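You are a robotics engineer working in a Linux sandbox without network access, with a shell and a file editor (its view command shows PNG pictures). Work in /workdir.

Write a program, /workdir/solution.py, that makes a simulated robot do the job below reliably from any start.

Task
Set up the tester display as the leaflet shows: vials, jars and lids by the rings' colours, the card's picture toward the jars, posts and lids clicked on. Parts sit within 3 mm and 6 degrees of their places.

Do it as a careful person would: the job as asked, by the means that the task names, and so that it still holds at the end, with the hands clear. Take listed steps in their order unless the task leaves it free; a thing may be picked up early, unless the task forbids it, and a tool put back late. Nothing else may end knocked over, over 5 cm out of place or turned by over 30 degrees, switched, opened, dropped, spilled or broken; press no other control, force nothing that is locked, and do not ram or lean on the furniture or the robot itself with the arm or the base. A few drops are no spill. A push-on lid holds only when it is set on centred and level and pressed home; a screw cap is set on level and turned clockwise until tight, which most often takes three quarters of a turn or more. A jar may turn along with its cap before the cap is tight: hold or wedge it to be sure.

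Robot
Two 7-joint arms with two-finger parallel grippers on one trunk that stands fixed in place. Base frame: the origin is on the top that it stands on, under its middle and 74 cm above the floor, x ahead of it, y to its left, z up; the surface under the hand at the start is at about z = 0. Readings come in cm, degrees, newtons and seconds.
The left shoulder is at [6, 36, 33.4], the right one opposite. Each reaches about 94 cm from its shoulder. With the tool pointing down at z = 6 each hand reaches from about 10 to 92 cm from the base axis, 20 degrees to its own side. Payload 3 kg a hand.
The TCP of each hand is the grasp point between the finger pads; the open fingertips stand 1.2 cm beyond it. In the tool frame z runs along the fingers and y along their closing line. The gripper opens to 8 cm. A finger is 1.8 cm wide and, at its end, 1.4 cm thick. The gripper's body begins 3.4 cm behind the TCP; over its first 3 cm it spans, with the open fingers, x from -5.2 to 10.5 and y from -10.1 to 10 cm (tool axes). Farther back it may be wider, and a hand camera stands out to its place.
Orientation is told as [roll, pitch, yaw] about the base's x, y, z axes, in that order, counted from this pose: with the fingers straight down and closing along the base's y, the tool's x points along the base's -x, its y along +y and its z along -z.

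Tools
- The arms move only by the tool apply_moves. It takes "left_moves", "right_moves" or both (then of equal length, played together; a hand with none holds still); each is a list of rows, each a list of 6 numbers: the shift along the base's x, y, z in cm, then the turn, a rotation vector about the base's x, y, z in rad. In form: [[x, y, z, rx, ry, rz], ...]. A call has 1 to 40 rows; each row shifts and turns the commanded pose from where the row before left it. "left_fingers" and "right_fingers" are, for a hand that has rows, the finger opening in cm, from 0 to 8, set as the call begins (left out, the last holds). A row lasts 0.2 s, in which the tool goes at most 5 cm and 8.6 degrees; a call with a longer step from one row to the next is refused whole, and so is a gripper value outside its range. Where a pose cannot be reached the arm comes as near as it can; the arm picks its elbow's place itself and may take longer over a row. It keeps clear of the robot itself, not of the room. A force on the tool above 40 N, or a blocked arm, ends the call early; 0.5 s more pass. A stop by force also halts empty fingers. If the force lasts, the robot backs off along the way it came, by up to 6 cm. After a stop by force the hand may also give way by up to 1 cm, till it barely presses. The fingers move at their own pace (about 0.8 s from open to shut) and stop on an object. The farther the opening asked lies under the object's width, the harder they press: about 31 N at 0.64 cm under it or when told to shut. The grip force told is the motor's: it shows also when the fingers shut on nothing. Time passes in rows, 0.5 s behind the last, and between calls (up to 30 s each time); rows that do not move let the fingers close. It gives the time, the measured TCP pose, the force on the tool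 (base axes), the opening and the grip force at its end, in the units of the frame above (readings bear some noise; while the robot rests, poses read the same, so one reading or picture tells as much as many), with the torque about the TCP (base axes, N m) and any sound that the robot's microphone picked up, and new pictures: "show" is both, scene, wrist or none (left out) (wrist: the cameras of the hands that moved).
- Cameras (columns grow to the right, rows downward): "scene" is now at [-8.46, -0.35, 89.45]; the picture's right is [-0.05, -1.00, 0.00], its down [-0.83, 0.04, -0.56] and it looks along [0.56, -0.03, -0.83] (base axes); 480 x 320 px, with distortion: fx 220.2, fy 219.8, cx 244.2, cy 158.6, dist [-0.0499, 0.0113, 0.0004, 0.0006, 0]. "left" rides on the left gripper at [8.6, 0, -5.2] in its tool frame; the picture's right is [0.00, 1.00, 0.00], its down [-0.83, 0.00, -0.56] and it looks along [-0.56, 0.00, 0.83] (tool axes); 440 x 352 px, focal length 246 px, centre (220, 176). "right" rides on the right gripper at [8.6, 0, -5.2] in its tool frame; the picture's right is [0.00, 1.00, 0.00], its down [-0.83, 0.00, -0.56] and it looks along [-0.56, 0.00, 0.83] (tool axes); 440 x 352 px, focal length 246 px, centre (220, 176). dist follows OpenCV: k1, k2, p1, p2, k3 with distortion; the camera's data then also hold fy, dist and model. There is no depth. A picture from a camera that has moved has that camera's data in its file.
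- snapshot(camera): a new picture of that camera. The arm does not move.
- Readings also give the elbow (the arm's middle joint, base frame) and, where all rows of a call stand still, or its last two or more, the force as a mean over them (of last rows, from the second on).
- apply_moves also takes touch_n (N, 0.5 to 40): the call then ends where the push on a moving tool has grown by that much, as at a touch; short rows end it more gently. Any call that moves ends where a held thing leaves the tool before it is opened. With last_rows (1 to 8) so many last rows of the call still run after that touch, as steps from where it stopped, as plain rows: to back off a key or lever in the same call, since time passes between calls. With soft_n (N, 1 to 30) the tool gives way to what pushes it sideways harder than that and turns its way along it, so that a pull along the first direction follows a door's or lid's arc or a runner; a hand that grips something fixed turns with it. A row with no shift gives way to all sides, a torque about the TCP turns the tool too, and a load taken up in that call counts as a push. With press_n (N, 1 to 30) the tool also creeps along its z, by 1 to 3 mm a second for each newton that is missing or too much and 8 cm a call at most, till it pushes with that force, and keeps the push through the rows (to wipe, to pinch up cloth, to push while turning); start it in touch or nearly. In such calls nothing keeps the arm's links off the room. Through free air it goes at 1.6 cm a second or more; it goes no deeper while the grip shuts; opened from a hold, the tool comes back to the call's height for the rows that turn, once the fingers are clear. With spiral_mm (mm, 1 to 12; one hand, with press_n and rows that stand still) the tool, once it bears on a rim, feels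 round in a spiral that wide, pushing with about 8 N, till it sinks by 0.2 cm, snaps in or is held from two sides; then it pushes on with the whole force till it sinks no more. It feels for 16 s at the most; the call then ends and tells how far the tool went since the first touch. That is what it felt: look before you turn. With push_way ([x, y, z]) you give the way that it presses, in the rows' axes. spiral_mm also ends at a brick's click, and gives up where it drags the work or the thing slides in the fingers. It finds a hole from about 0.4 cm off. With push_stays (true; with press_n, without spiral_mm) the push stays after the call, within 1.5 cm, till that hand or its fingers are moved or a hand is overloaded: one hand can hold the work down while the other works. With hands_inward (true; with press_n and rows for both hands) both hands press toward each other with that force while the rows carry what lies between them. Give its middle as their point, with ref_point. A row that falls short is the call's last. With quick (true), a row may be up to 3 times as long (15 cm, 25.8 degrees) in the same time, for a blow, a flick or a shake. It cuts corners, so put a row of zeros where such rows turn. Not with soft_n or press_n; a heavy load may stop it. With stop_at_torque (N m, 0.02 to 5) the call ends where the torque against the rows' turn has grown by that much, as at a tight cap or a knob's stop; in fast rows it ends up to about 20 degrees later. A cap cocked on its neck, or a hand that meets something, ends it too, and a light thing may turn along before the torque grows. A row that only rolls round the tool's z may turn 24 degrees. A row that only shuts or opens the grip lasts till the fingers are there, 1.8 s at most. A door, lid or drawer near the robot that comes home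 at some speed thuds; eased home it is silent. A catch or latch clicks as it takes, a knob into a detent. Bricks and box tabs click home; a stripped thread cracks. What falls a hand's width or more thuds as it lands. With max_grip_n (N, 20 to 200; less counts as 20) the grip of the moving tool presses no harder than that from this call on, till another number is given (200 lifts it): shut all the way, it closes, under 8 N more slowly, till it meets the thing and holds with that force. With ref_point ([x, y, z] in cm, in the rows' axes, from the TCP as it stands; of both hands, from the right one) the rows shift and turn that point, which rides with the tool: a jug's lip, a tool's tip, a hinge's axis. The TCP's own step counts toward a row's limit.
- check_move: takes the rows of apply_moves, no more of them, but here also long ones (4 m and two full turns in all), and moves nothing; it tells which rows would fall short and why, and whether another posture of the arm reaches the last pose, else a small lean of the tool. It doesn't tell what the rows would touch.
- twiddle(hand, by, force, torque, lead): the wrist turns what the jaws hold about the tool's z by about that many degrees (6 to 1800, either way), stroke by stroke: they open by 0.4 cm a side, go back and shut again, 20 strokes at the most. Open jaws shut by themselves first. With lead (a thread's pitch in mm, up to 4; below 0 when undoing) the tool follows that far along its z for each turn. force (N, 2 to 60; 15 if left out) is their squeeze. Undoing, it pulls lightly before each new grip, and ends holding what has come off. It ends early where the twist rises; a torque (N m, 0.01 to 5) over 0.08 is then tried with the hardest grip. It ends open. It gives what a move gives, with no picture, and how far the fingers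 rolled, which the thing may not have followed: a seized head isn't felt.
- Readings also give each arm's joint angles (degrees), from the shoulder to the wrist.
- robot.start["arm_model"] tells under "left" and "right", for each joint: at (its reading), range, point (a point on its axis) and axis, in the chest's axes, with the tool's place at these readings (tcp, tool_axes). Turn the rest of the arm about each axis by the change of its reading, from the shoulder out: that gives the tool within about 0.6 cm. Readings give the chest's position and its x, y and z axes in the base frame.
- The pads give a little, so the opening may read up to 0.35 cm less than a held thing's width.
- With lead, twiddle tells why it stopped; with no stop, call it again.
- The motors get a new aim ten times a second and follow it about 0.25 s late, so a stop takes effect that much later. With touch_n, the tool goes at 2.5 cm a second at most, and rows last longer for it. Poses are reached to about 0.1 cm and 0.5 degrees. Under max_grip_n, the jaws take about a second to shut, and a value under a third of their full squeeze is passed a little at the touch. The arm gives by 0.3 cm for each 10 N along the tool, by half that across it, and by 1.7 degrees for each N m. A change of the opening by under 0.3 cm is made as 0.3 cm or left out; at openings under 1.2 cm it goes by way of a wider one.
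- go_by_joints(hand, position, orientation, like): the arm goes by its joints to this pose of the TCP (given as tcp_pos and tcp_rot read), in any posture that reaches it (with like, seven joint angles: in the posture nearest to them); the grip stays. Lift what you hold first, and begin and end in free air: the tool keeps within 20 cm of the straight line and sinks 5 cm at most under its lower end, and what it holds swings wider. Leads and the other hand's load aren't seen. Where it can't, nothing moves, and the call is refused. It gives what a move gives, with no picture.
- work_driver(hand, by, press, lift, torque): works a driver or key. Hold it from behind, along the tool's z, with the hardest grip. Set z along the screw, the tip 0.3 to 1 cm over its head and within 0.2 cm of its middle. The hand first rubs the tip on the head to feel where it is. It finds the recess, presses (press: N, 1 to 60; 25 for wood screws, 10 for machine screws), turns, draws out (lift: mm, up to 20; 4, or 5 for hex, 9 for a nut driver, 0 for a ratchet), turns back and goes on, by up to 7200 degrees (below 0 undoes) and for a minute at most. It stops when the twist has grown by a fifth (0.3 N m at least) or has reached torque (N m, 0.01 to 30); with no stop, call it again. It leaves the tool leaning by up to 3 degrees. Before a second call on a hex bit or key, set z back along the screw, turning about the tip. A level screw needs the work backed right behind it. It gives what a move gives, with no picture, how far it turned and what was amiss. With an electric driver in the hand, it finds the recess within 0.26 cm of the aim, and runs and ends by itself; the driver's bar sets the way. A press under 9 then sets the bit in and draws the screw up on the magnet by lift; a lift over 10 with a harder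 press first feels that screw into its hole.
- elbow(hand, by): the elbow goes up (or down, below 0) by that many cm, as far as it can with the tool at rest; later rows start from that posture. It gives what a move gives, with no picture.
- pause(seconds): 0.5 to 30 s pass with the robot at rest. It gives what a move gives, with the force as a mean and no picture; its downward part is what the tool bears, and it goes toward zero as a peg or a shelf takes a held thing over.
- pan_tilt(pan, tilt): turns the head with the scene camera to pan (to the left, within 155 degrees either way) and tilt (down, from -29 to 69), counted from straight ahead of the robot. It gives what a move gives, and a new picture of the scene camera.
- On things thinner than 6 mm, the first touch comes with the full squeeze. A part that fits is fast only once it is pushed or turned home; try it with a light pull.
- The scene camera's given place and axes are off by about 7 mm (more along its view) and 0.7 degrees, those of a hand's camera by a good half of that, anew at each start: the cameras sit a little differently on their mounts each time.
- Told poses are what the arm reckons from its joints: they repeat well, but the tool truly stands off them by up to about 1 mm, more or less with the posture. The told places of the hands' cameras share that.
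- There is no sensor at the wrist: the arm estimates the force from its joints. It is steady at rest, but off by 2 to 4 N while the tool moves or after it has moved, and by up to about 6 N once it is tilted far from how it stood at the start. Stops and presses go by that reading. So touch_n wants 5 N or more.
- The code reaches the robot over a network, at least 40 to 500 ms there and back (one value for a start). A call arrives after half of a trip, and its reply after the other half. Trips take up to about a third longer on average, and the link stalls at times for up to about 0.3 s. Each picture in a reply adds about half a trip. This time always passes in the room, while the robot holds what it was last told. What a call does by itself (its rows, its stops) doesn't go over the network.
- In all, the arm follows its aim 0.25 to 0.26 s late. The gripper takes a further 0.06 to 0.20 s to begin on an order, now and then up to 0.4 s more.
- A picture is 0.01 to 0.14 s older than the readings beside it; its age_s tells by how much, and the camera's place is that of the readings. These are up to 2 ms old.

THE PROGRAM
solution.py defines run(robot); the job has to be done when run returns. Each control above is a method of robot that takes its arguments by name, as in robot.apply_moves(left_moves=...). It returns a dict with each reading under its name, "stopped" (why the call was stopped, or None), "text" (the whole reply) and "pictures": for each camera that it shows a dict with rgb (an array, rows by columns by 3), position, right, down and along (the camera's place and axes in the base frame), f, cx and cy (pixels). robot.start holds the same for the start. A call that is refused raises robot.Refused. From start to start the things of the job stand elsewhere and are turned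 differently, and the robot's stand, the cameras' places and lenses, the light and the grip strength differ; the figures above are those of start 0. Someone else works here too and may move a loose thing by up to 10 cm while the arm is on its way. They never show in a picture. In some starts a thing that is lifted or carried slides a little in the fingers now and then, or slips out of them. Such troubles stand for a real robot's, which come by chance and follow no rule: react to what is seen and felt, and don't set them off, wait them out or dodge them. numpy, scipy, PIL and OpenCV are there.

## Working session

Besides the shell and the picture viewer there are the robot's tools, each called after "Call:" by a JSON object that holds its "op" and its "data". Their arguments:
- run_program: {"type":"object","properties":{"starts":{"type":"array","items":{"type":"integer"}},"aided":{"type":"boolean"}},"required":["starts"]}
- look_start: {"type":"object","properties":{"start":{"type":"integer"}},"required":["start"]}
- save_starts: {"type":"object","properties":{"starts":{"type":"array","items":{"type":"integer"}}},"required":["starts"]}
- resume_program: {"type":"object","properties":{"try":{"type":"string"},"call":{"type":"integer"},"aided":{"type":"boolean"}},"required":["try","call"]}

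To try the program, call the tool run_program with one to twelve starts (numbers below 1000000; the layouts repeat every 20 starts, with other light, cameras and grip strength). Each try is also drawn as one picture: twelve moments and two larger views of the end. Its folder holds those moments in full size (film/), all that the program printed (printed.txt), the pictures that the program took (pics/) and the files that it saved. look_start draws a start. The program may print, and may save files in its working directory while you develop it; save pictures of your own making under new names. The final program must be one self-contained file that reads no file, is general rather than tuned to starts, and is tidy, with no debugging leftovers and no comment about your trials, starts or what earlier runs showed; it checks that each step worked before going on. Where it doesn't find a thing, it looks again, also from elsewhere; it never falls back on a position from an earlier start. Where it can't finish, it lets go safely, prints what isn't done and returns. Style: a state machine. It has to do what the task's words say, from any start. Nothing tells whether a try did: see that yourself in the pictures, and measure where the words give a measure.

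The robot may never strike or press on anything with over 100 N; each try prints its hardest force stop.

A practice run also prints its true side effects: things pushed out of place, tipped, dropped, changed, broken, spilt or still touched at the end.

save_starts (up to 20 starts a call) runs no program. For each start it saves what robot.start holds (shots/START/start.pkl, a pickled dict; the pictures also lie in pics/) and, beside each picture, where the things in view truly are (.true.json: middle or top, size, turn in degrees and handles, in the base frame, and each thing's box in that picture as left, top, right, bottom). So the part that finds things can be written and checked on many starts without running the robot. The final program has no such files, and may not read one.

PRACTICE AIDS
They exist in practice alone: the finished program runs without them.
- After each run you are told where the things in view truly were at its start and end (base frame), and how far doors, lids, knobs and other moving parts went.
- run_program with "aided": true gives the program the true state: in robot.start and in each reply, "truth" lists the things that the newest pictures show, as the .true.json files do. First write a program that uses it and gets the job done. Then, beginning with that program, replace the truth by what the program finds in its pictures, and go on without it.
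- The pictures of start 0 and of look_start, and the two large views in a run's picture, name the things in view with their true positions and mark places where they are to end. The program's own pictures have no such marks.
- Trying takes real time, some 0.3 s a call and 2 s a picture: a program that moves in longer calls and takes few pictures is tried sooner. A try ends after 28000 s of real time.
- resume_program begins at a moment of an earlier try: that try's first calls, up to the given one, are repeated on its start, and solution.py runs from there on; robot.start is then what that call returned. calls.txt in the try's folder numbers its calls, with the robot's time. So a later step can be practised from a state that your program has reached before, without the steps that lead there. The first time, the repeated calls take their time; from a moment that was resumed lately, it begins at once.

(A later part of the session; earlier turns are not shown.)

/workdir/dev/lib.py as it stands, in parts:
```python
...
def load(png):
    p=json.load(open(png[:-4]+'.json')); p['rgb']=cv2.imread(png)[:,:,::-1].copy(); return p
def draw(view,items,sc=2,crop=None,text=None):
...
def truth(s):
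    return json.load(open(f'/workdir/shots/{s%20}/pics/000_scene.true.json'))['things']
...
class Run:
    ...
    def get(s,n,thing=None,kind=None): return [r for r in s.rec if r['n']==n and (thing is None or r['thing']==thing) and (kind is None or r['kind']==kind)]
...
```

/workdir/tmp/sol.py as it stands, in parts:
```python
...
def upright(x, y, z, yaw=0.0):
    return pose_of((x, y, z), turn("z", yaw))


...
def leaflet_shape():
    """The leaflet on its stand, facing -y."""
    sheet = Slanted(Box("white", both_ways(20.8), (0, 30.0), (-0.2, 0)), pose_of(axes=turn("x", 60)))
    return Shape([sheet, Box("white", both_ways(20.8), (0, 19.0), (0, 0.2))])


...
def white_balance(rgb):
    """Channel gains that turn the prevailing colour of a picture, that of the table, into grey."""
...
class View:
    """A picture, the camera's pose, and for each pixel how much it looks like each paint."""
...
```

```bash
cd /workdir; cat dev/p5_world.py
```

```text
# ------------------------------------------------------------------------------------ world

WORK_RADIUS = 55.0                  # the parts lie within this distance of the plinth
REACH = 100.0                       # and within this distance of the robot
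LOOSE = covariance_of((0.8, 0.8, 0.4, 3, 3, 8))
IN_HOLDER = covariance_of((0.8, 0.8, 0.06, 0.3, 0.3, 6))
STANDING = covariance_of((0.5, 0.5, 0.08, 0.2, 0.2, 2))
SEATED = covariance_of((0.15, 0.15, 0.04, 0.3, 0.3, 1))
CERTAIN, SURE, LIKELY = 0.8, 0.6, 0.45      # scores that end a search, that make a find, and that bear out a guess


@dataclass(eq=False)
class Thing:
    kind: str
    shape: Shape
    colour: str = None
    base: "Thing" = None            # what it is to be set on
    seat: np.ndarray = None         # its place there, in the base's frame
    pose: np.ndarray = None
    doubt: np.ndarray = None        # the pose's covariance, in the thing's own axes
    score: float = 0.0              # of the match that found it; 0 while it is missing
    placed: bool = False
    clicked: bool = False
    dropped: bool = False
    tries: int = 0
    shunned: tuple = ()             # tool poses at which a step with it went wrong

    def __str__(self):
        return f"{self.colour} {self.kind}" if self.colour else self.kind

    @property
    def middle(self):
        return apply(self.pose, self.shape.middle)

    @property
    def looseness(self):
        """How far from a guess, and from its way of resting, the thing may be found."""
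        return {"plinth": STANDING, "card": IN_HOLDER}.get(self.kind, LOOSE)

    def seat_pose(self):
        """Its place on its base, turned as nearly as may be to how it is now."""
        return self.shape.nearest_alike(self.base.pose @ self.seat, self.pose)

    def is_seated(self, pose):
        """Whether the thing sits in its place when it is at that pose. A click has proved the last millimetres."""
        twist = twist_between(self.shape.nearest_alike(self.base.pose @ self.seat, pose), pose)
        errors = np.linalg.norm(twist[:2]) / 0.3, abs(twist[2]) / 0.3, np.degrees(np.linalg.norm(twist[3:])) / 5
        return max(errors) < (4 if self.clicked else 1)

    def off_centre(self, pose):
        """How far along its slots the card is from the middle when it is at that pose; 0 if that is near enough."""
        along = apply(inverse(self.seat_pose()), pose[:3, 3])[0]
        return along if self.kind == "card" and abs(along) > min(0.3, 0.15 + 0.04 * self.tries) else 0.0

    def believe(self, pose, covariance):
        frame = np.kron(np.eye(2), pose[:3, :3])
        self.pose, self.doubt = pose, frame.T @ covariance @ frame

    def observe(self, match):
        """Blends a match into the estimate, or starts afresh from it where the two disagree."""
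        pose, covariance = match.pose, match.covariance
        if self.score:
            frame = np.kron(np.eye(2), self.pose[:3, :3])
            known = frame @ self.doubt @ frame.T
            twist, weight = twist_between(self.pose, pose), np.linalg.inv(known + covariance)
            if twist @ weight @ twist < 25:
                pose, covariance = nudged(self.pose, known @ weight @ twist), known - known @ weight @ known
        self.believe(pose, covariance)
        self.score = max(self.score, match.score)

    def resting_pose(self):
        """The estimate without a tilt that is too small to be real; a round thing that lies has -x up."""
        pose, axis = self.pose, self.pose[:3, 2]
        if np.linalg.norm(axis[:2]) * self.shape.radius < 0.15:
            pose = pose_of(axes=turn("z", yaw_of(pose)) @ turn("x", 180 * (axis[2] < 0)))
        elif tilt_of(pose) >= 45 and not self.shape.symmetry:
            pose = pose_of(axes=turn("z", np.degrees(np.arctan2(axis[1], axis[0]))) @ turn("y", tilt_of(pose)))
        return pose_of(self.middle - pose[:3, :3] @ self.shape.middle, pose[:3, :3])


def rests_of(thing):
    """The ways in which a thing may rest on the table or a board, the usual one first."""
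    tilts = [0]
    if thing.kind == "vial" or (thing.kind in ("post", "jar", "lid") and thing.tries):
        tilts += [90]
    if thing.kind in ("jar", "lid") and (thing.dropped or thing.tries > 1):
        tilts += [180]
    if thing.dropped:
        tilts += [25, 155, 65, 115] if 180 in tilts else [25, 65]
    axes = [turn(axis, tilt) for tilt in tilts for axis in ("yx" if tilt and thing.shape.symmetry else "y")]
    return [pose_of((0, 0, BOARD_TOP / 2 - (thing.shape.skin @ each[2]).min()), each) for each in axes]


def shows_picture(view, pose):
    """Whether the card's picture is on its side of -y; None if the view is too flat to tell."""
    eye = apply(inverse(pose), view.eye)
    x, z = np.meshgrid(np.linspace(-8.5, 8.5, 18), np.linspace(3.2, 7.6, 6))
    points = np.column_stack([x.ravel(), np.full(x.size, 0.2 * np.sign(eye[1])), z.ravel()])
    pixels = view.project(apply(pose, points))
    clear = view.inside(pixels) & (view.meets(apply(pose, points), view.blockers)[0] > 0)
    if abs(unit(eye - points.mean(axis=0))[1]) < 0.25 or clear.mean() < 0.5:
        return None
    return bool((view.channels_at(pixels[clear])[:, CHANNELS.index("teal")].mean() > 0.2) == (eye[1] < 0))


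def slot_at_foot(view, pose, before):
    """Whether a lying post is the other way round: by the dark lines at its slot, or else by its pose before."""
    x, y = np.sign(apply(inverse(pose), view.eye)[:2])
    across, along = np.meshgrid(np.linspace(-0.7, 0.7, 15), np.linspace(-1, 1, 13))
    slit = np.stack([0 * along + 1.3 * x, across, 6.9 + 0.4 * along], axis=-1)
    seam = np.stack([0.9 * along, 0 * along + 0.9 * y, SLOT_FLOOR + across], axis=-1)

    def darkness(points, width):
        light = view.channels_at(view.project(apply(pose, points)))[..., CHANNELS.index("light")].mean(axis=0)
        return max(0.0, (np.minimum(light[:-2 * width], light[2 * width:]) - light[width:-width]).max())

    top, foot = (darkness(slit * [1, 1, sense] + [0, 0, end], 4) + 10 * darkness(seam * [1, 1, sense] + [0, 0, end], 2)
                 for sense, end in ((1, 0), (-1, 8)))
    if abs(top - foot) > 0.12:
        return foot > top
    return before is not None and pose[:3, 2] @ before[:3, 2] < 0


class World:
    """What is known to be on the table."""

    def __init__(self, fixtures):
        self.plinth, self.leaflet = Thing("plinth", plinth_shape(COLOURS)), Thing("leaflet", leaflet_shape())
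        self.parts, self.fixtures = [], list(fixtures)
        self.footing = [(0.0, 0.0)]         # points that are known to be on the table

    def list_parts(self, ring_colours):
        """The parts and their places, in the leaflet's order."""
        plinth = self.plinth
        riser = Thing("riser", riser_shape(), None, plinth, upright(0, RISER_ROW, PLINTH_TOP))
        columns = list(zip(ring_colours, COLUMNS))
        jars = [Thing("jar", jar_shape(colour), colour, plinth, upright(x, RING_ROW, PLINTH_TOP)) for colour, x in columns]
        self.parts = [
            *(Thing("post", post_shape(), None, plinth, upright(x, POST_ROW, PLINTH_TOP)) for x in both_ways(POST_SPAN)),
            riser,
            Thing("card", card_shape(), None, plinth, upright(0, POST_ROW, PLINTH_TOP + SLOT_FLOOR)),
            *(Thing("vial", vial_shape(colour), colour, riser, upright(x, 0, RISER_TOP)) for colour, x in columns),
            *jars,
            *(Thing("lid", lid_shape(jar.colour), jar.colour, jar, upright(0, 0, JAR_SHOULDER)) for jar in jars)]

    def bodies(self, *but):
        """Everything to keep off, a missing part included where it was last seen."""
        things = [thing for thing in (self.plinth, self.leaflet, *self.parts) if thing.pose is not None and thing not in but]
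        return [(thing.shape, thing.pose) for thing in things] + self.fixtures

    def carry_along(self, base, pose):
        """Gives a thing a new pose, and moves what is set on it likewise."""
        for part in self.parts:
            if part.placed and part.base is base:
                self.carry_along(part, pose @ inverse(base.pose) @ part.pose)
        base.pose = pose

    def match(self, view, thing, doubt=None, quick=False):
        pose = upright(*thing.pose[:2, 3], 0, yaw_of(thing.pose)) if thing is self.plinth else thing.pose
        doubt = thing.looseness if doubt is None else doubt
        match = (fit if quick else best_fit)(view, thing.shape, pose, doubt, self.bodies(thing))
        if thing.colour and not has_colour(view, thing.shape, match.pose, self.bodies(thing), thing.colour):
            match.quality = 0.0
        return match

    def find(self, view, thing, middle, radius):
        """The best match for a thing in a region, unless a surer find stands there already."""
        best, others = Match(np.eye(4)), self.bodies(thing)
        for poses in self.guesses(view, thing, middle, radius):
            for pose in poses:
                match = fit(view, thing.shape, pose, thing.looseness, others, reaches=(7, 4, 3, 2, 1.5))
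                leans, lowest = 15 < tilt_of(match.pose) % 90 < 75, apply(match.pose, thing.shape.skin)[:, 2].min()
                if (thing.kind == "post" and lowest > 4.5) or np.linalg.norm(match.pose[:2, 3]) > REACH:
                    continue                    # nothing would bear it there
                if thing.dropped and (leans or lowest > 2.0):
                    match.painted *= 0.85       # it is less likely to lean, or to lie on top of something
                if (match.score > max(best.score, SURE) and self.has_room(thing, match)
                        and (not thing.colour or has_colour(view, thing.shape, match.pose, others, thing.colour))
                        and (thing.kind != "lid" or stands_out(view, thing.shape, match.pose, others, thing.colour))):
                    best = match
            if best.score > CERTAIN:
                break
        if thing.kind == "post" and tilt_of(best.pose) > 45 and slot_at_foot(view, best.pose, thing.pose):
            best.pose = best.pose @ pose_of(2 * thing.shape.middle, turn("y", 180))
        return best

    def guesses(self, view, thing, middle, radius):
        """Poses to try, for one way of resting after another. Only a dropped part can lie on the display."""
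        known = [] if thing.pose is None else [thing.pose, thing.seat_pose()] if thing.dropped else [thing.pose]
        if thing.kind in RIMS:
            places = search_rims(view, RIMS[thing.kind], BOARD_TOP + 2 * thing.shape.half[2], middle, radius)
            flips = range(0, thing.shape.symmetry, 180)
            yield known + [upright(x, y, BOARD_TOP, yaw + flip) for x, y, yaw in places for flip in flips]
        elif thing is self.plinth:
            poses = search(view, thing.shape.core, np.eye(4), middle, radius)
            yield [pose @ upright(0, 0, 0, flip) for pose in poses for flip in (0, 180)]
        else:
            for rest in rests_of(thing):
                if thing.kind == "post" and tilt_of(rest) > 80:
                    poses = search_lying(view, thing.shape, rest, middle, radius)
                else:
                    poses = search(view, thing.shape, rest, middle, radius, thing.colour)
                if thing.kind == "post" and thing.dropped and tilt_of(rest) < 1:
                    poses += search(view, POST_ON_WHITE, upright(0, 0, PLINTH_TOP), self.plinth.middle, 12.0, gain=3.0)
                yield known + [self.on_top(view, thing, pose) if thing.dropped else pose for pose in poses]
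                known = []

    def on_top(self, view, thing, pose):
        """A pose moved toward the eye until it rests on the display and not within it."""
        toward = view.eye - apply(pose, thing.shape.middle)
        while pose[2, 3] < view.eye[2] / 2 and self.sinks_in(thing, pose, 0.1):
            pose = shifted(pose, 0.25 * toward / toward[2])
        return pose

    def sinks_in(self, thing, pose, depth):
        display = [other for other in (self.plinth, *self.parts) if other is self.plinth or other.placed]
        return any(gap_between(thing.shape, pose, other.shape.core if thing.dropped else other.shape, other.pose, 0.0) < -depth
                   for other in display if other is not thing)

    def rivals(self, thing, pose):
        """The loose parts that are thought to stand where a thing is seen."""
        return [other for other in self.parts if other is not thing and other.score and not other.placed
                and (gap_between(thing.shape, pose, other.shape, other.pose, 0.0) < -0.35
                     or np.linalg.norm(apply(pose, thing.shape.middle) - other.middle) < 1.5)]

    def is_twin(self, thing, pose):
        """Whether what is seen at a pose is another part of the same kind that is already set."""
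        return any(np.linalg.norm(apply(pose, thing.shape.middle) - other.middle) < 1.5
                   for other in self.parts if other.placed and other.kind == thing.kind and other is not thing)

    def has_room(self, thing, match):
        sunk = thing is not self.plinth and self.sinks_in(thing, match.pose, 0.7 if thing.dropped else 0.35)
        return (not sunk and not self.is_twin(thing, match.pose)
                and all(rival.score < match.score - 0.1 for rival in self.rivals(thing, match.pose)))

    def adopt(self, thing, match):
        """Takes a find as the thing's new pose; whatever was thought to stand there is missing."""
        for rival in self.rivals(thing, match.pose):
            rival.score = 0.0
        if thing.pose is not None:
            match.pose = thing.shape.nearest_alike(match.pose, thing.pose)
        thing.score = 0.0
        thing.observe(match)

    def discover(self, view, thing, middle, radius, to_beat=0.0):
        match = self.find(view, thing, middle, radius)
        if match.score > to_beat:
            self.adopt(thing, match)
        return match.score > to_beat

    def follow(self, view, thing, careful=False):
        """Brings a loose thing's pose up to date. False if the view should show it and does not."""
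        edge_on = thing.kind == "card" and shows_picture(view, thing.pose) is None
        match = self.match(view, thing, SEATED if edge_on else None, quick=not careful)
        if match.in_view < 0.4 or (edge_on and match.quality > LIKELY):
            return True
        if match.quality < (CERTAIN if careful else LIKELY):
            found = self.find(view, thing, thing.middle, 12.0)
            if found.score > match.score + 0.1:
                self.adopt(thing, found)
                return True
        if match.quality > LIKELY:
            thing.observe(match)
        return match.quality > LIKELY

    def update(self, view, but=None):
        """Follows the loose parts near the camera."""
        for part in self.parts:
            if (part.score and not part.placed and part is not but and np.linalg.norm(part.middle - view.eye) < 48
                    and view.inside(view.project(part.middle))):
                self.follow(view, part)

    def scan(self, view, middle, radius):
        """Searches a region for the missing parts, the large ones first, and for better matches of the others."""
        for _ in range(2):
            wanted = sorted((part for part in self.parts if part.score < 0.88 and not part.placed),
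                            key=lambda part: part.colour is not None)
            if not [part for part in wanted if self.discover(view, part, middle, radius, part.score + 0.05)]:
                break

    def places_to_search(self, scene):
        """Spots that together cover the work area, first those that show the most wood and colour."""
        points = grid(self.plinth.middle, WORK_RADIUS, 1.5, 1.5)
        points = points[scene.inside(scene.project(points))]
        seen = scene.channels_at(scene.project(points))
        weights = 0.03 + seen[:, CHANNELS.index("wood")] + 10 * seen[:, CHANNELS.index("coloured")]
        spots = grid(self.plinth.middle, WORK_RADIUS - 15, 4.0, 1.5)
        cover = ramp(np.linalg.norm(spots[:, None] - points, axis=2), 26, 8)
        for _ in range(10):
            best = (cover @ weights).argmax()
            weights = weights * (1 - cover[best]) ** 2
            yield spots[best]


def bare_spots(view, footing, middle, radius, size):
    """Points on the table or a board around which the view shows nothing but even ground."""
    spots, table = [], cv2.convexHull(np.array(footing, np.float32))
    for spot in grid(middle, radius, 2.5, BOARD_TOP / 2):
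        points = grid(spot, size, 0.7, spot[2])
        if (cv2.pointPolygonTest(table, spot[:2].tolist(), False) > 0 and view.inside(view.project(points)).all()
                and (view.meets(points, view.blockers)[0] > 0).all()):
            seen = view.channels_at(view.project(points), blur=1)
            wood, light = seen[:, CHANNELS.index("wood")], seen[:, CHANNELS.index("light")]
            if np.ptp(wood) < 0.6 and np.ptp(light) < 0.7 and seen[:, CHANNELS.index("coloured")].max() < 0.5:
                spots.append(spot * [1, 1, 2 * (wood.mean() > 0.5)])
    return spots


def clutter_in(scene, middle):
    """The yellow cloth that lies beside the work, as columns to keep off."""
    points = grid(middle, WORK_RADIUS + 10, 1.0, 4.0)
    points = points[scene.inside(scene.project(points))]
    column, row = np.rint(scene.project(points)).astype(int).T
    cells, counts = np.unique(np.round(points[scene.yellow[row, column] > 0.5, :2] / 5), axis=0, return_counts=True)
    return [(Shape([Tube("cloth", 3.0, (0, 7.0))]), upright(*(5 * cell), 0)) for cell in cells[counts > 10]]


def best_match(view, shape, middle, radius):
    """The best match for a large thing that stands on the table."""
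    doubt = covariance_of((2, 2, 0.5, 0.7, 0.7, 6))
    matches = [fit(view, shape, pose, doubt, reaches=(9, 6, 4, 3, 2, 1.5))
               for pose in search(view, shape, np.eye(4), middle, radius)]
    return max(matches, key=lambda match: match.score, default=Match(np.eye(4)))


def read_rings(sightings):
    """The turn (0 or 180) that puts the plinth's rings on its side of -y, and their colours along x."""
    angle = np.linspace(0, 2 * np.pi, 24, endpoint=False)
    circle = np.column_stack([2.13 * np.cos(angle), 2.13 * np.sin(angle), np.full(len(angle), 2.0)])
    rings = np.array([circle + [x, RING_ROW, 0] for x in COLUMNS])
    readings = []
    for flip in (0, 180):
        shown = 0
        for view, pose in sightings:
            points = apply(pose @ upright(0, 0, 0, flip), rings)
            shown = shown + view.channels_at(view.project(points))[..., :len(COLOURS)].mean(axis=1) / len(sightings)
        order = linear_sum_assignment(-shown)
        readings.append((shown[order].mean(), flip, [COLOURS[index] for index in order[1]]))
    strength, flip, colours = max(readings)
    if strength < 0.15:
        raise Trouble("the rings' colours cannot be made out")
    return flip, colours


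def calibrate(views, shape, guesses):
    """How a hand's camera really sits on its mount, and the pose of the thing that all views show."""
    doubt = covariance_of((1, 1, 1, 1.5, 1.5, 3))
    seen = [(view, max((fit(view, shape, pose, doubt, reaches=(9, 5, 3, 2, 1.5, 1.5)) for pose in guesses),
                       key=lambda match: match.quality)) for view in views]
    seen = [(view, match, np.linalg.cholesky(np.linalg.inv(match.covariance)).T)
            for view, match in seen if match.quality > CERTAIN]
    if len(seen) < 3:
        raise Trouble("too few views show the plinth well")
    start = upright(*seen[0][1].pose[:2, 3], 0, yaw_of(seen[0][1].pose))
    spreads = np.array([0.6, 0.6, 0.6, *np.radians([0.7] * 3), 9, 9, 0.04, *np.radians([0.1, 0.1, 30])])

    def misses(values):
        mount, pose = nudged(np.eye(4), values[:6]), nudged(start, values[6:])
        return np.array([twist_between(match.pose, view.pose @ inverse(view.told @ mount) @ pose) for view, match, _ in seen])

    def residuals(values):
        return np.concatenate([*(weight @ miss for (_, _, weight), miss in zip(seen, misses(values))), values / spreads])

    values = least_squares(residuals, np.zeros(12), x_scale=spreads, loss="soft_l1", f_scale=2.0).x
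    if np.linalg.norm(misses(values)[:, :3], axis=1).max() > 0.3:
        raise Trouble("the views of the plinth disagree")
    return nudged(np.eye(4), values[:6]), nudged(start, values[6:])
```

```bash
cd /workdir; cat dev/p6_plan.py; cat dev/s_leaf.py
```

```text
# --------------------------------------------------------------------------------- planning


@dataclass(frozen=True)
class Grip:
    """Where the TCP is in the part's frame, how the hand is turned there, and the width it spans."""
    z: float
    width: float
    x: float = 0.0
    heading: float = 0.0
    lean: float = 0.0
    aside: float = 0.0      # how far the TCP is off the part's axis, toward the side that the hand leans to
    cost: float = 0.0
    roll: float = 0.0       # about the fingers: at 90 they take a lying part by its two ends

    @property
    def pose(self):
        leaning = pose_of((-np.sign(self.lean) * self.aside, 0, 0), tool_axes(0, self.lean) @ turn("z", self.roll))
        return upright(self.x, 0, self.z, self.heading) @ leaning


def lying_grips(heights, width, aside, heading=0, leans=(48, -70, 43, -76, 55, 90, -90)):
    """Grips for a part that lies: from the side of its top, or else from straight above."""
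    return [Grip(z, width, 0, heading, lean, aside, 1.0 + 0.1 * rank + 0.2 * place)
            for place, z in enumerate(heights) for rank, lean in enumerate(leans)]


GRIPS = {
    "post": [Grip(6.0, 1.8), Grip(6.0, 2.6, heading=90, cost=0.4), Grip(6.4, 1.8, lean=15, cost=0.6),
             *(Grip(6.2, 1.8, lean=lean, cost=0.8) for lean in both_ways(30)),
             *lying_grips([6.0], 1.8, 0.35), *lying_grips([6.0], 2.6, 0.72, heading=90)],
    "riser": [Grip(2.8, 4.4), *(Grip(4.3, 2.94, x, heading=90, cost=1.5) for x in both_ways(2.9)),
              *(Grip(4.45, 2.94, x, heading=90, lean=lean, cost=4.0) for x in both_ways(2.9) for lean in both_ways(20))],
    "card": [Grip(7.2, 0.4), Grip(7.2, 0.4, heading=180)],
    "vial": [Grip(3.6, 2.2, lean=10), Grip(5.6, 1.44, lean=10, cost=0.6), Grip(3.9, 2.2, lean=-38, cost=0.9),
             *lying_grips([3.3, 4.0], 2.2, 0.55)],
    "jar": [Grip(2.35, 3.74, lean=8), Grip(2.45, 3.74, lean=16, cost=0.4), Grip(2.35, 3.74, cost=0.4),
            Grip(0.4, 3.74, lean=188), Grip(0.3, 3.74, lean=196, cost=0.4), Grip(0.4, 3.74, lean=180, cost=0.4),
            *lying_grips([2.6], 3.74, 0.6, leans=(-60, 33)), *lying_grips([1.4], 3.74, 0.6, leans=(90, -90, 120, -120))],
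    "lid": [Grip(1.5, 3.76, lean=8), Grip(1.6, 3.76, lean=16, cost=0.4), Grip(1.45, 3.76, cost=0.4),
            Grip(-0.2, 3.76, lean=188), Grip(-0.3, 3.76, lean=196, cost=0.4), Grip(-0.15, 3.76, lean=180, cost=0.4),
            *(Grip(0.1, 3.76, lean=lean, aside=0.5, cost=1.0) for lean in (-150, 150, -135, 135)),
            *lying_grips([1.7], 3.76, 0.3, leans=(33, -55)), *lying_grips([0.9], 3.76, 0.6, leans=(90, -90))]}
TIGHT_GRIPS = {     # these serve only to get a part out of a tight corner
    "post": [Grip(z, width, 0, heading, lean, aside, 2.5) for width, heading, aside in ((1.8, 0, 0.35), (2.6, 90, 0.72))
             for z, lean in ((4.0, 90), (4.0, -90), (2.0, 90), (2.0, -90), (1.5, 70), (1.5, -110))],
    "vial": [*(Grip(1.2, 2.2, lean=lean, aside=0.55, cost=2.5) for lean in (90, -90, 70, -110)),
             *(Grip(3.14, 6.28, lean=90, aside=0.55, cost=2.5, roll=roll) for roll in both_ways(90))],
    "jar": [Grip(2.45, 3.74, lean=27, cost=2.5), Grip(0.3, 3.74, lean=207, cost=2.5),
            *(Grip(1.2, 3.74, lean=lean, aside=0.6, cost=2.5) for lean in (60, -70))],
    "lid": [Grip(1.65, 3.76, lean=22, cost=2.5), Grip(1.65, 3.76, lean=-45, cost=3.0), Grip(-0.35, 3.76, lean=202, cost=2.5)]}
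SINKS = {"post": 0.93, "riser": 1.15, "card": 1.8, "vial": 1.2, "jar": 0.77, "lid": 0.7}    # how deep each goes in
CLICKS = ("post", "lid")
WIDE_PLAY, CLOSE_PLAY = 1.3, 0.6    # by how much the fingers open beyond a part's width
MOST_SLIDE = 3.5                    # how far a part can slide in the fingers and still be held
MEETING = (54.0, 0.0, 38.0)         # where an overturned part passes from hand to hand
TAKINGS = {"jar": Grip(2.35, 3.74), "lid": Grip(1.5, 3.76)}     # and how it is taken there


@dataclass
class Plan:
    arm: Arm
    grip: Grip
    opening: float
    pick: np.ndarray        # tool poses
    place: np.ndarray
    cost: float


def clearance(shapes, tool, bodies, enough=2.0):
    """The least gap between shapes that ride on the tool and the bodies."""
    return min([enough] + [gap_between(shape, tool @ hold, *body, enough) for shape, hold in shapes for body in bodies])


def hand_shapes(opening):
    return [(HAND_BODY, np.eye(4)), (fingers_shape(opening), np.eye(4))]


def stance_cost(arm, tool, hand, bodies):
    """How awkward it is to have the hand at a pose: inf if it touches something or is out of reach."""
    lowest = [apply(tool, shape.skin)[:, 2].min() for shape, _ in hand]
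    if lowest[0] < BOARD_TOP + 0.2 or lowest[1] < 0.05:
        return np.inf
    postures = [arm.solve(shifted(tool, lift * UP)) for lift in (0, 8)]
    if any(joints is None for joints in postures):
        return np.inf
    gap = clearance(hand, tool, bodies)
    elbow, wrist = arm.forward(postures[0])[2][[3, 5]]
    forearm = np.linspace(elbow, wrist, 6)
    gap = min([gap] + [shape.distance(apply(inverse(pose), forearm)) - 7.5 for shape, pose in bodies if shape.radius > 15])
    if gap < 0.15:
        return np.inf
    return 1.5 * max(0.0, 1.3 - gap) ** 2 + max(0.0, 1 - min(map(arm.leeway, postures)) / 25) ** 2


def cheapest(options, cost_of, limit=np.inf):
    """Of (least cost, option) pairs, the one whose full cost is lowest and under the limit."""
    best = limit, None
    for least, option in sorted(options, key=lambda entry: entry[0]):
        if least >= best[0] - 0.02:
            break
        cost = least + cost_of(option)
        if cost < best[0]:
            best = cost, option
    return best


def shyness(thing, tool):
    """The cost of going about a step in the same way as when it went wrong."""
    return sum(1.5 * ramp(abs(wrap(heading_of(tool) - heading_of(old))), 60, 10)
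               for old in thing.shunned if np.linalg.norm((tool - old)[:2, 3]) < 12)


def tools_for(thing, pose, hold):
    """The tool poses that put a thing at a pose, or at one that looks the same, with the hand above it."""
    tools = [pose @ upright(0, 0, 0, spin) @ inverse(hold) for spin in range(0, 360, thing.shape.symmetry or 15)]
    return [tool for tool in tools if abs(tool[2, 1]) < 0.45 and tool[2, 2] < -0.2]


def needs_hand_over(thing, end, hold):
    """Whether a thing that is to stand upright is held by its underside."""
    return thing.kind in TAKINGS and min(hold[2, 2], end[2, 2]) > 0.6


def plan_hand_over(giver, hold, taking):
    """The cost, and the tool poses at which one hand holds out a part and the other takes it by its top."""
    part, hand = pose_of(MEETING, turn("x", 90 * np.sign(giver.shoulder[1]))), hand_shapes(taking.width + WIDE_PLAY)
    options = [(0, (part @ upright(0, 0, 0, spin) @ inverse(hold), part @ upright(0, 0, 0, spin + across) @ taking.pose))
               for spin in range(45, 360, 90) for across in (90, -90)]
    return cheapest(options, lambda tools: stance_cost(giver, tools[0], hand, [])
                    + stance_cost(giver.other, tools[1], hand, [(shape, tools[0]) for shape, _ in hand]))


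def plan_place(world, arm, thing, end, hold, width):
    """The cost and the tool pose for setting a thing down at a pose; the camera best looks from the display's front."""
    if needs_hand_over(thing, end, hold):
        cost, tools = plan_hand_over(arm, hold, TAKINGS[thing.kind])
        return cost, tools and tools[0]
    front, hand, bodies = yaw_of(world.plinth.pose) + 90, hand_shapes(width + CLOSE_PLAY), world.bodies(thing)
    options = [(0.3 * abs(wrap(heading_of(tool) - front)) / 90 * (not thing.shape.symmetry)
                + 5 * abs(tool[2, 1]) + shyness(thing, tool), tool) for tool in tools_for(thing, end, hold)]
    return cheapest(options, lambda tool: stance_cost(arm, tool, hand, bodies))


def pick_cost(arm, thing, grip, tool, play, bodies):
    """As `stance_cost`, for taking a thing: inf also if something hangs over it or over the fingers."""
    cost, lifted = stance_cost(arm, tool, hand_shapes(grip.width + play), bodies), shifted(tool, 9.0 * UP)
    shapes = [(fingers_shape(8), np.eye(4)), (thing.shape, inverse(grip.pose))]
    return cost if np.isfinite(cost) and clearance(shapes, lifted, bodies, 0.2) > 0.1 else np.inf


def plan_pick(world, arm, thing, start, grip, place, limit):
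    """The cost, and the tool pose and opening, for taking a thing with little turning of the wrist till `place`."""
    wrist, sense, middle = arm.solve(place)[6], np.sign(arm.axes[6, 2]), arm.limits[6].mean()
    options, bodies = [], world.bodies(thing)
    for tool in tools_for(thing, start, inverse(grip.pose)):
        angle = wrist + sense * (arm.bearing_of(place) - heading_of(place) + heading_of(tool) - arm.bearing_of(tool))
        cost = 0.4 * abs(wrap(angle - middle) + middle - wrist) / 180 + 2 * abs(tool[2, 1]) + shyness(thing, tool)
        options += [(cost + 2.0 * (play == CLOSE_PLAY), (tool, play)) for play in (WIDE_PLAY, CLOSE_PLAY)]
    return cheapest(options, lambda option: pick_cost(arm, thing, grip, *option, bodies), limit)


def plan_transfer(world, arms, thing, start, end, places=None, grips=None):
    """The best hand and grip for taking a thing from one pose to another, or None.

    `places` keeps the ways of setting it down for further calls with the same end.
    """
    best, places = None, {} if places is None else places
    for grip in grips or GRIPS[thing.kind]:
        for arm in sorted(arms, key=lambda arm: np.linalg.norm(arm.shoulder - start[:3, 3])):
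            least, limit = grip.cost + np.linalg.norm(arm.shoulder - start[:3, 3]) / 100, best.cost if best else np.inf
            if least >= limit or not tools_for(thing, start, inverse(grip.pose)):
                continue
            if (arm, grip) not in places:
                places[arm, grip] = plan_place(world, arm, thing, end, inverse(grip.pose), grip.width)
            place_cost, place = places[arm, grip]
            if place is not None:
                cost, pick = plan_pick(world, arm, thing, start, grip, place, limit - least - place_cost)
                if pick is not None:
                    best = Plan(arm, grip, grip.width + pick[1], pick[0], place, least + place_cost + cost)
    return best


def all_grips(thing):
    return GRIPS[thing.kind] + TIGHT_GRIPS.get(thing.kind, [])


def free_grips(world, arms, thing, pose, grips):
    """Those of the grips by which some hand can take a thing at a pose."""
    bodies = world.bodies(thing)
    return [grip for grip in grips if any(np.isfinite(pick_cost(arm, thing, grip, tool, CLOSE_PLAY, bodies))
                                          for tool in tools_for(thing, pose, inverse(grip.pose)) for arm in arms)]


def plan_detour(world, arms, thing, spots):
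    """A pose at one of the spots from which a thing can go on to its seat, else one that frees more grips; or None."""
    rest, bodies, places = thing.resting_pose(), world.bodies(thing), {}
    grips, usual, lies = free_grips(world, arms, thing, rest, all_grips(thing)), GRIPS[thing.kind], tilt_of(rest) > 45
    if not grips:
        return None
    settling = np.radians(wrap(tilt_of(rest), 90)) * unit(np.cross(rest[:3, 2], UP))
    settled = pose_of(axes=nudged(rest, [0, 0, 0, *settling])[:3, :3])
    settled = shifted(settled, -np.append(apply(settled, thing.shape.middle)[:2], apply(settled, thing.shape.skin)[:, 2].min()))

    def awkwardness(spot):
        room = min([9.0] + [shape.distance(apply(inverse(pose), spot[None])) for shape, pose in bodies])
        return np.linalg.norm(spot - thing.middle) / 10 - room

    def first_leg(pose):
        plan = plan_transfer(world, arms, thing, rest, pose, grips=grips)
        return plan.cost / 4 if plan else np.inf

    def last_leg(pose):
        plan = plan_transfer(world, arms, thing, pose, thing.seat_pose(), places)
        return plan.cost if plan else np.inf

    def tightness(pose):
        gained = len(free_grips(world, arms, thing, pose, usual)) - sum(grip in usual for grip in grips)
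        return 3 / gained if gained > 0 else np.inf

    def best_pose(stances, cost_of):
        tried, best = [], (np.inf, None)
        for spot in sorted(spots, key=awkwardness):
            if len(tried) < 12 and best[0] > 2.0 and all(np.linalg.norm(spot - other) > 5 for other in tried):
                tried.append(spot)
                poses = [upright(*spot, yaw) @ stance for stance in stances
                         for yaw in (range(0, 360, 30) if thing.shape.symmetry or tilt_of(stance) > 45 else [0])]
                poses = [pose for pose in poses if clearance([(thing.shape, np.eye(4))], pose, bodies) > 1.0]
                better = cheapest([(cost_of(pose), pose) for pose in poses], first_leg, best[0])
                best = best if better[1] is None else better
        return best[1]

    pose = best_pose([np.eye(4), settled] if lies else [settled], last_leg)
    return best_pose([settled], tightness) if pose is None and lies else pose


def plan_look(world, arms, point, distance, lean, headings):
    """The hand and tool pose from which a camera sees a point, given (cost, heading) pairs."""
    options = []
    for cost, heading in headings:
        for more in (0, 15, 30):
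            axes = tool_axes(heading, lean + more)
            tool = pose_of(point - axes @ apply(CAMERA_IN_TOOL, (0, -0.08 * distance, distance)), axes)
            options += [(cost + more / 10 + np.linalg.norm(arm.shoulder - point) / 50, (arm, tool)) for arm in arms]
    hand, bodies = hand_shapes(8), world.bodies()
    return cheapest(options, lambda option: 3 * stance_cost(*option, hand, bodies))[1]


def plan_peek(world, arm, view, tried):
    """A tool pose near the first one tried from which the camera should see the plinth past the held part; or None."""
    plinth, hand, bodies = world.plinth, hand_shapes(arm.gap), world.bodies(world.plinth, arm.held)

    def cost_of(tool):
        ahead = copy(view)
        ahead.pose = tool @ inverse(arm.pose) @ view.pose
        in_hand = [(fingers_shape(arm.gap), tool), (arm.held.shape, tool @ arm.hold)]
        in_view = visible_outline(ahead, plinth.shape, plinth.pose, in_hand + bodies)[1]
        return stance_cost(arm, tool, hand, bodies) + 10 * max(0.0, 0.5 - in_view)

    heading = heading_of(tried[0])
    tools = [pose_of(tried[0][:3, 3] + turn("z", heading) @ step, axes)
             for step in product((0, -9, 9), (0, -9, 9), (0, 8)) for axes in (tried[0][:3, :3], tool_axes(heading))]
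    return cheapest([(arm.miss(tool) / 20, tool) for tool in tools if all(apart(tool, old) > 4 for old in tried)], cost_of)[1]


def plan_opening(arm, width, bodies):
    """The widest opening for which the fingers have room where they are."""
    openings = width + CLOSE_PLAY + 0.5 * np.arange(5)
    room = np.minimum.accumulate([clearance(hand_shapes(opening)[1:], arm.pose, bodies, 0.55) for opening in openings])
    return openings[room > room[0] - 0.05][-1]


def plan_route(arm, goal, bodies):
    """The lowest height at which the hand and its load, even if that slides, can cross to above a goal."""
    load = [(arm.held.shape, shifted(arm.hold, (0, 0, slide))) for slide in (0, MOST_SLIDE) if arm.held]
    shapes = hand_shapes(arm.gap) + load
    height, bodies = goal[2, 3], [body for body in bodies if body[0] not in (SHOULDER, NECK)]
    for tool in arm.line(arm.pose, goal, 2.0, 8.0):
        hangs = tool[2, 3] - min(apply(tool @ hold, shape.skin)[:, 2].min() for shape, hold in shapes)
        height = max(height, hangs + BOARD_TOP + 2.0)
        while height < FLYING_HEIGHT and clearance(shapes, raised(tool, height), bodies, 1.5) < 1.5:
            height += 1.0
    return height
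from lib import *
res={}
for d in sorted(glob.glob('/workdir/runs/0[45][2489]_start*')+glob.glob('/workdir/runs/055_start*')+glob.glob('/workdir/runs/063_start*')):
    s=int(d.split('start')[1])
    if s%20 not in map(int,sys.argv[1:]): continue
    fs=sorted(glob.glob(d+'/pics/*_scene.png'))
    if len(fs)<2: continue
    p=load(fs[1]); rgb=p['rgb']
    scene=View(p, white_balance(rgb[len(rgb) // 3:, rgb.shape[1] // 4:-rgb.shape[1] // 4]))
    m=best_match(scene,leaflet_shape(),(25,0),45)
    print(s%20,s,m.pose[:3,3],round(yaw_of(m.pose),1),round(tilt_of(m.pose),1),'score %.2f'%m.score,flush=True)
```

```bash
cd /workdir/dev; cat > s_lf2.py <<'E'
from lib import *
ims=[]
for s in (149,158):
    d=f'/workdir/runs/065_start{s}'
    fs=[f for f in sorted(glob.glob(d+'/pics/*.png')) if 'scene' not in f][-3:]
    t=[x for x in truth(s) if 'leaf' in x['name']][0]; print(t)
    for f in fs:
        p=load(f); v=View(p,white_balance(p['rgb']))
        yaw=t.get('turn',t.get('yaw'))
        mid=np.array(t['middle'])
        pose=upright(mid[0],mid[1],0,yaw)@upright(0,-7.5,0,0)
        ims.append(draw(v,[(leaflet_shape(),pose)],sc=1.3))
cv2.imwrite('/workdir/tmp/lf2.png',np.vstack([np.hstack(ims[:3]),np.hstack(ims[3:])]))
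E
python3 s_lf2.py
```

```text
Traceback (most recent call last):
  File "/workdir/dev/s_lf2.py", line 6, in <module>
    t=[x for x in truth(s) if 'leaf' in x['name']][0]; print(t)
      ~~~~~~~~~~~~~~~~~~~~~~~~~~~~~~~~~~~~~~~~~~~~^^^
IndexError: list index out of range
```

```bash
cd /workdir/dev; python3 -c "
from lib import *
for s in (9,18):
  for x in truth(s): print({k:v for k,v in x.items() if k!='box'})
" | cut -c1-260 | head -50
```

```text
{'name': 'display plinth', 'centre': [51.3, 8.3, 1.3], 'size': [24.4, 17.6, 2.6], 'yaw': 87.0, 'tilt': 0, 'foot_top_z': [0.0, 2.6]}
{'name': 'display riser', 'centre': [44.5, -22.5, 2.6], 'size': [21.6, 4.4, 4.0], 'yaw': -71.0, 'tilt': 0, 'foot_top_z': [0.6, 4.6]}
{'name': 'header card', 'centre': [36.2, -22.5, 4.8], 'size': [20.0, 0.4, 8.4], 'yaw': 90.0, 'tilt': 0, 'foot_top_z': [0.6, 9.0]}
{'name': 'pink serum vial', 'centre': [57.0, -19.3, 3.8], 'size': [2.2, 2.2, 6.3], 'yaw': -134.0, 'tilt': 0, 'foot_top_z': [0.6, 6.9]}
{'name': 'pink cream jar', 'centre': [64.1, 26.1, 1.9], 'size': [3.8, 3.8, 3.1], 'yaw': -37.0, 'tilt': 14, 'foot_top_z': [-0.2, 4.1]}
{'name': 'teal serum vial', 'centre': [59.1, -39.0, 1.1], 'size': [2.2, 2.2, 6.3], 'yaw': 3.0, 'tilt': 90, 'foot_top_z': [-0.2, 2.4]}
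{'name': 'teal cream jar', 'centre': [59.0, 37.7, 2.2], 'size': [3.8, 3.8, 3.1], 'yaw': 90.0, 'tilt': 0, 'foot_top_z': [0.6, 3.7]}
{'name': 'orange serum vial', 'centre': [61.8, -14.9, 3.8], 'size': [2.2, 2.2, 6.3], 'yaw': -94.0, 'tilt': 0, 'foot_top_z': [0.6, 6.9]}
{'name': 'orange cream jar', 'centre': [53.1, 26.9, 2.2], 'size': [3.8, 3.8, 3.1], 'yaw': 50.0, 'tilt': 0, 'foot_top_z': [0.6, 3.7]}
{'name': 'purple serum vial', 'centre': [65.5, -26.2, 3.2], 'size': [2.2, 2.2, 6.3], 'yaw': 147.0, 'tilt': 0, 'foot_top_z': [0.0, 6.3]}
{'name': 'purple cream jar', 'centre': [52.0, 37.7, 2.2], 'size': [3.8, 3.8, 3.1], 'yaw': 90.0, 'tilt': 0, 'foot_top_z': [0.6, 3.7]}
{'name': 'card post', 'centre': [41.0, 45.5, 4.6], 'size': [2.6, 1.8, 8.0], 'yaw': 90.0, 'tilt': 0, 'foot_top_z': [0.6, 8.6]}
{'name': 'card post', 'centre': [52.0, 45.5, 4.6], 'size': [2.6, 1.8, 8.0], 'yaw': 90.0, 'tilt': 0, 'foot_top_z': [0.6, 8.6]}
{'name': 'pink jar lid', 'centre': [38.0, 37.7, 1.3], 'size': [3.8, 3.8, 1.3], 'yaw': 90.0, 'tilt': 0, 'foot_top_z': [0.6, 1.9]}
{'name': 'teal jar lid', 'centre': [38.0, 30.5, 1.3], 'size': [3.8, 3.8, 1.3], 'yaw': 90.0, 'tilt': 0, 'foot_top_z': [0.6, 1.9]}
{'name': 'orange jar lid', 'centre': [45.1, 35.6, 1.3], 'size': [3.8, 3.8, 1.3], 'yaw': -13.0, 'tilt': 0, 'foot_top_z': [0.6, 1.9]}
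{'name': 'display plinth', 'centre': [47.1, 5.9, 1.3], 'size': [24.4, 17.6, 2.6], 'yaw': -48.0, 'tilt': 0, 'foot_top_z': [0.0, 2.6]}
{'name': 'display riser', 'centre': [58.6, -18.2, 2.6], 'size': [21.6, 4.4, 4.0], 'yaw': 111.0, 'tilt': 0, 'foot_top_z': [0.6, 4.6]}
{'name': 'header card', 'centre': [55.7, -32.7, 4.8], 'size': [20.0, 0.4, 8.4], 'yaw': 135.0, 'tilt': 0, 'foot_top_z': [0.6, 9.0]}
{'name': 'pink serum vial', 'centre': [70.0, -14.6, 3.8], 'size': [2.2, 2.2, 6.3], 'yaw': 102.0, 'tilt': 0, 'foot_top_z': [0.6, 6.9]}
{'name': 'pink cream jar', 'centre': [34.8, 23.2, 2.2], 'size': [3.8, 3.8, 3.1], 'yaw': 122.0, 'tilt': 0, 'foot_top_z': [0.6, 3.7]}
{'name': 'teal serum vial', 'centre': [83.1, -19.6, 3.2], 'size': [2.2, 2.2, 6.3], 'yaw': 59.0, 'tilt': 0, 'foot_top_z': [0.0, 6.3]}
{'name': 'teal cream jar', 'centre': [33.8, 34.6, 1.6], 'size': [3.8, 3.8, 3.1], 'yaw': -66.0, 'tilt': 0, 'foot_top_z': [0.0, 3.1]}
{'name': 'orange serum vial', 'centre': [64.8, -10.3, 3.8], 'size': [2.2, 2.2, 6.3], 'yaw': 155.0, 'tilt': 0, 'foot_top_z': [0.6, 6.9]}
{'name': 'orange cream jar', 'centre': [29.3, 15.9, 2.2], 'size': [3.8, 3.8, 3.1], 'yaw': 135.0, 'tilt': 0, 'foot_top_z': [0.6, 3.7]}
{'name': 'purple serum vial', 'centre': [81.0, -14.7, 3.2], 'size': [2.2, 2.2, 6.3], 'yaw': 34.0, 'tilt': 0, 'foot_top_z': [0.0, 6.3]}
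{'name': 'purple cream jar', 'centre': [22.4, 20.7, 2.2], 'size': [3.8, 3.8, 3.1], 'yaw': 40.0, 'tilt': 0, 'foot_top_z': [0.6, 3.7]}
{'name': 'card post', 'centre': [11.0, 18.7, 4.6], 'size': [2.6, 1.8, 8.0], 'yaw': 135.0, 'tilt': 0, 'foot_top_z': [0.6, 8.6]}
{'name': 'card post', 'centre': [18.7, 26.5, 4.6], 'size': [2.6, 1.8, 8.0], 'yaw': 135.0, 'tilt': 0, 'foot_top_z': [0.6, 8.6]}
{'name': 'pink jar lid', 'centre': [14.4, 11.1, 1.3], 'size': [3.8, 3.8, 1.3], 'yaw': 135.0, 'tilt': 0, 'foot_top_z': [0.6, 1.9]}
{'name': 'teal jar lid', 'centre': [19.4, 6.0, 1.3], 'size': [3.8, 3.8, 1.3], 'yaw': 135.0, 'tilt': 0, 'foot_top_z': [0.6, 1.9]}
{'name': 'orange jar lid', 'centre': [19.3, 16.1, 1.3], 'size': [3.8, 3.8, 1.3], 'yaw': 135.0, 'tilt': 0, 'foot_top_z': [0.6, 1.9]}
```

```bash
cd /workdir/dev; grep -l -i leaflet /workdir/shots/9/pics/*.json /workdir/shots/18/pics/*.json /workdir/runs/065_start149/* 2>/dev/null; python3 -c "
import json
for s in (9,18):
  j=json.load(open(f'/workdir/shots/{s}/pics/000_scene.true.json'))
  print(j.keys())
  print([x for x in j['things'][16:]])
  for k in j:
     if k!='things': print(k, str(j[k])[:800])
"
```

```text
/workdir/runs/065_start149/err.pkl
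/workdir/runs/065_start149/log.txt
/workdir/runs/065_start149/solution.py
/workdir/runs/065_start149/state_0037.pkl
/workdir/runs/065_start149/state_0047.pkl
dict_keys(['time_s', 'things'])
[]
time_s 0.0
dict_keys(['time_s', 'things'])
[]
time_s 0.0
```

```bash
cd /workdir/dev; cat > s_lf2.py <<'E'
from lib import *
ims=[]
for s,pose in ((149,upright(27.9,-0.08,0,94)),(158,upright(36,-20.5,0,138.8))):
    d=f'/workdir/runs/065_start{s}'
    fs=[f for f in sorted(glob.glob(d+'/pics/*.png')) if 'scene' not in f][-3:]
    for f in fs:
        p=load(f); v=View(p,white_balance(p['rgb']))
        ims.append(draw(v,[(leaflet_shape(),pose)],sc=1.3))
cv2.imwrite('/workdir/tmp/lf2.png',np.vstack([np.hstack(ims[:3]),np.hstack(ims[3:])]))
E
python3 s_lf2.py
```

```text
(no output)
```

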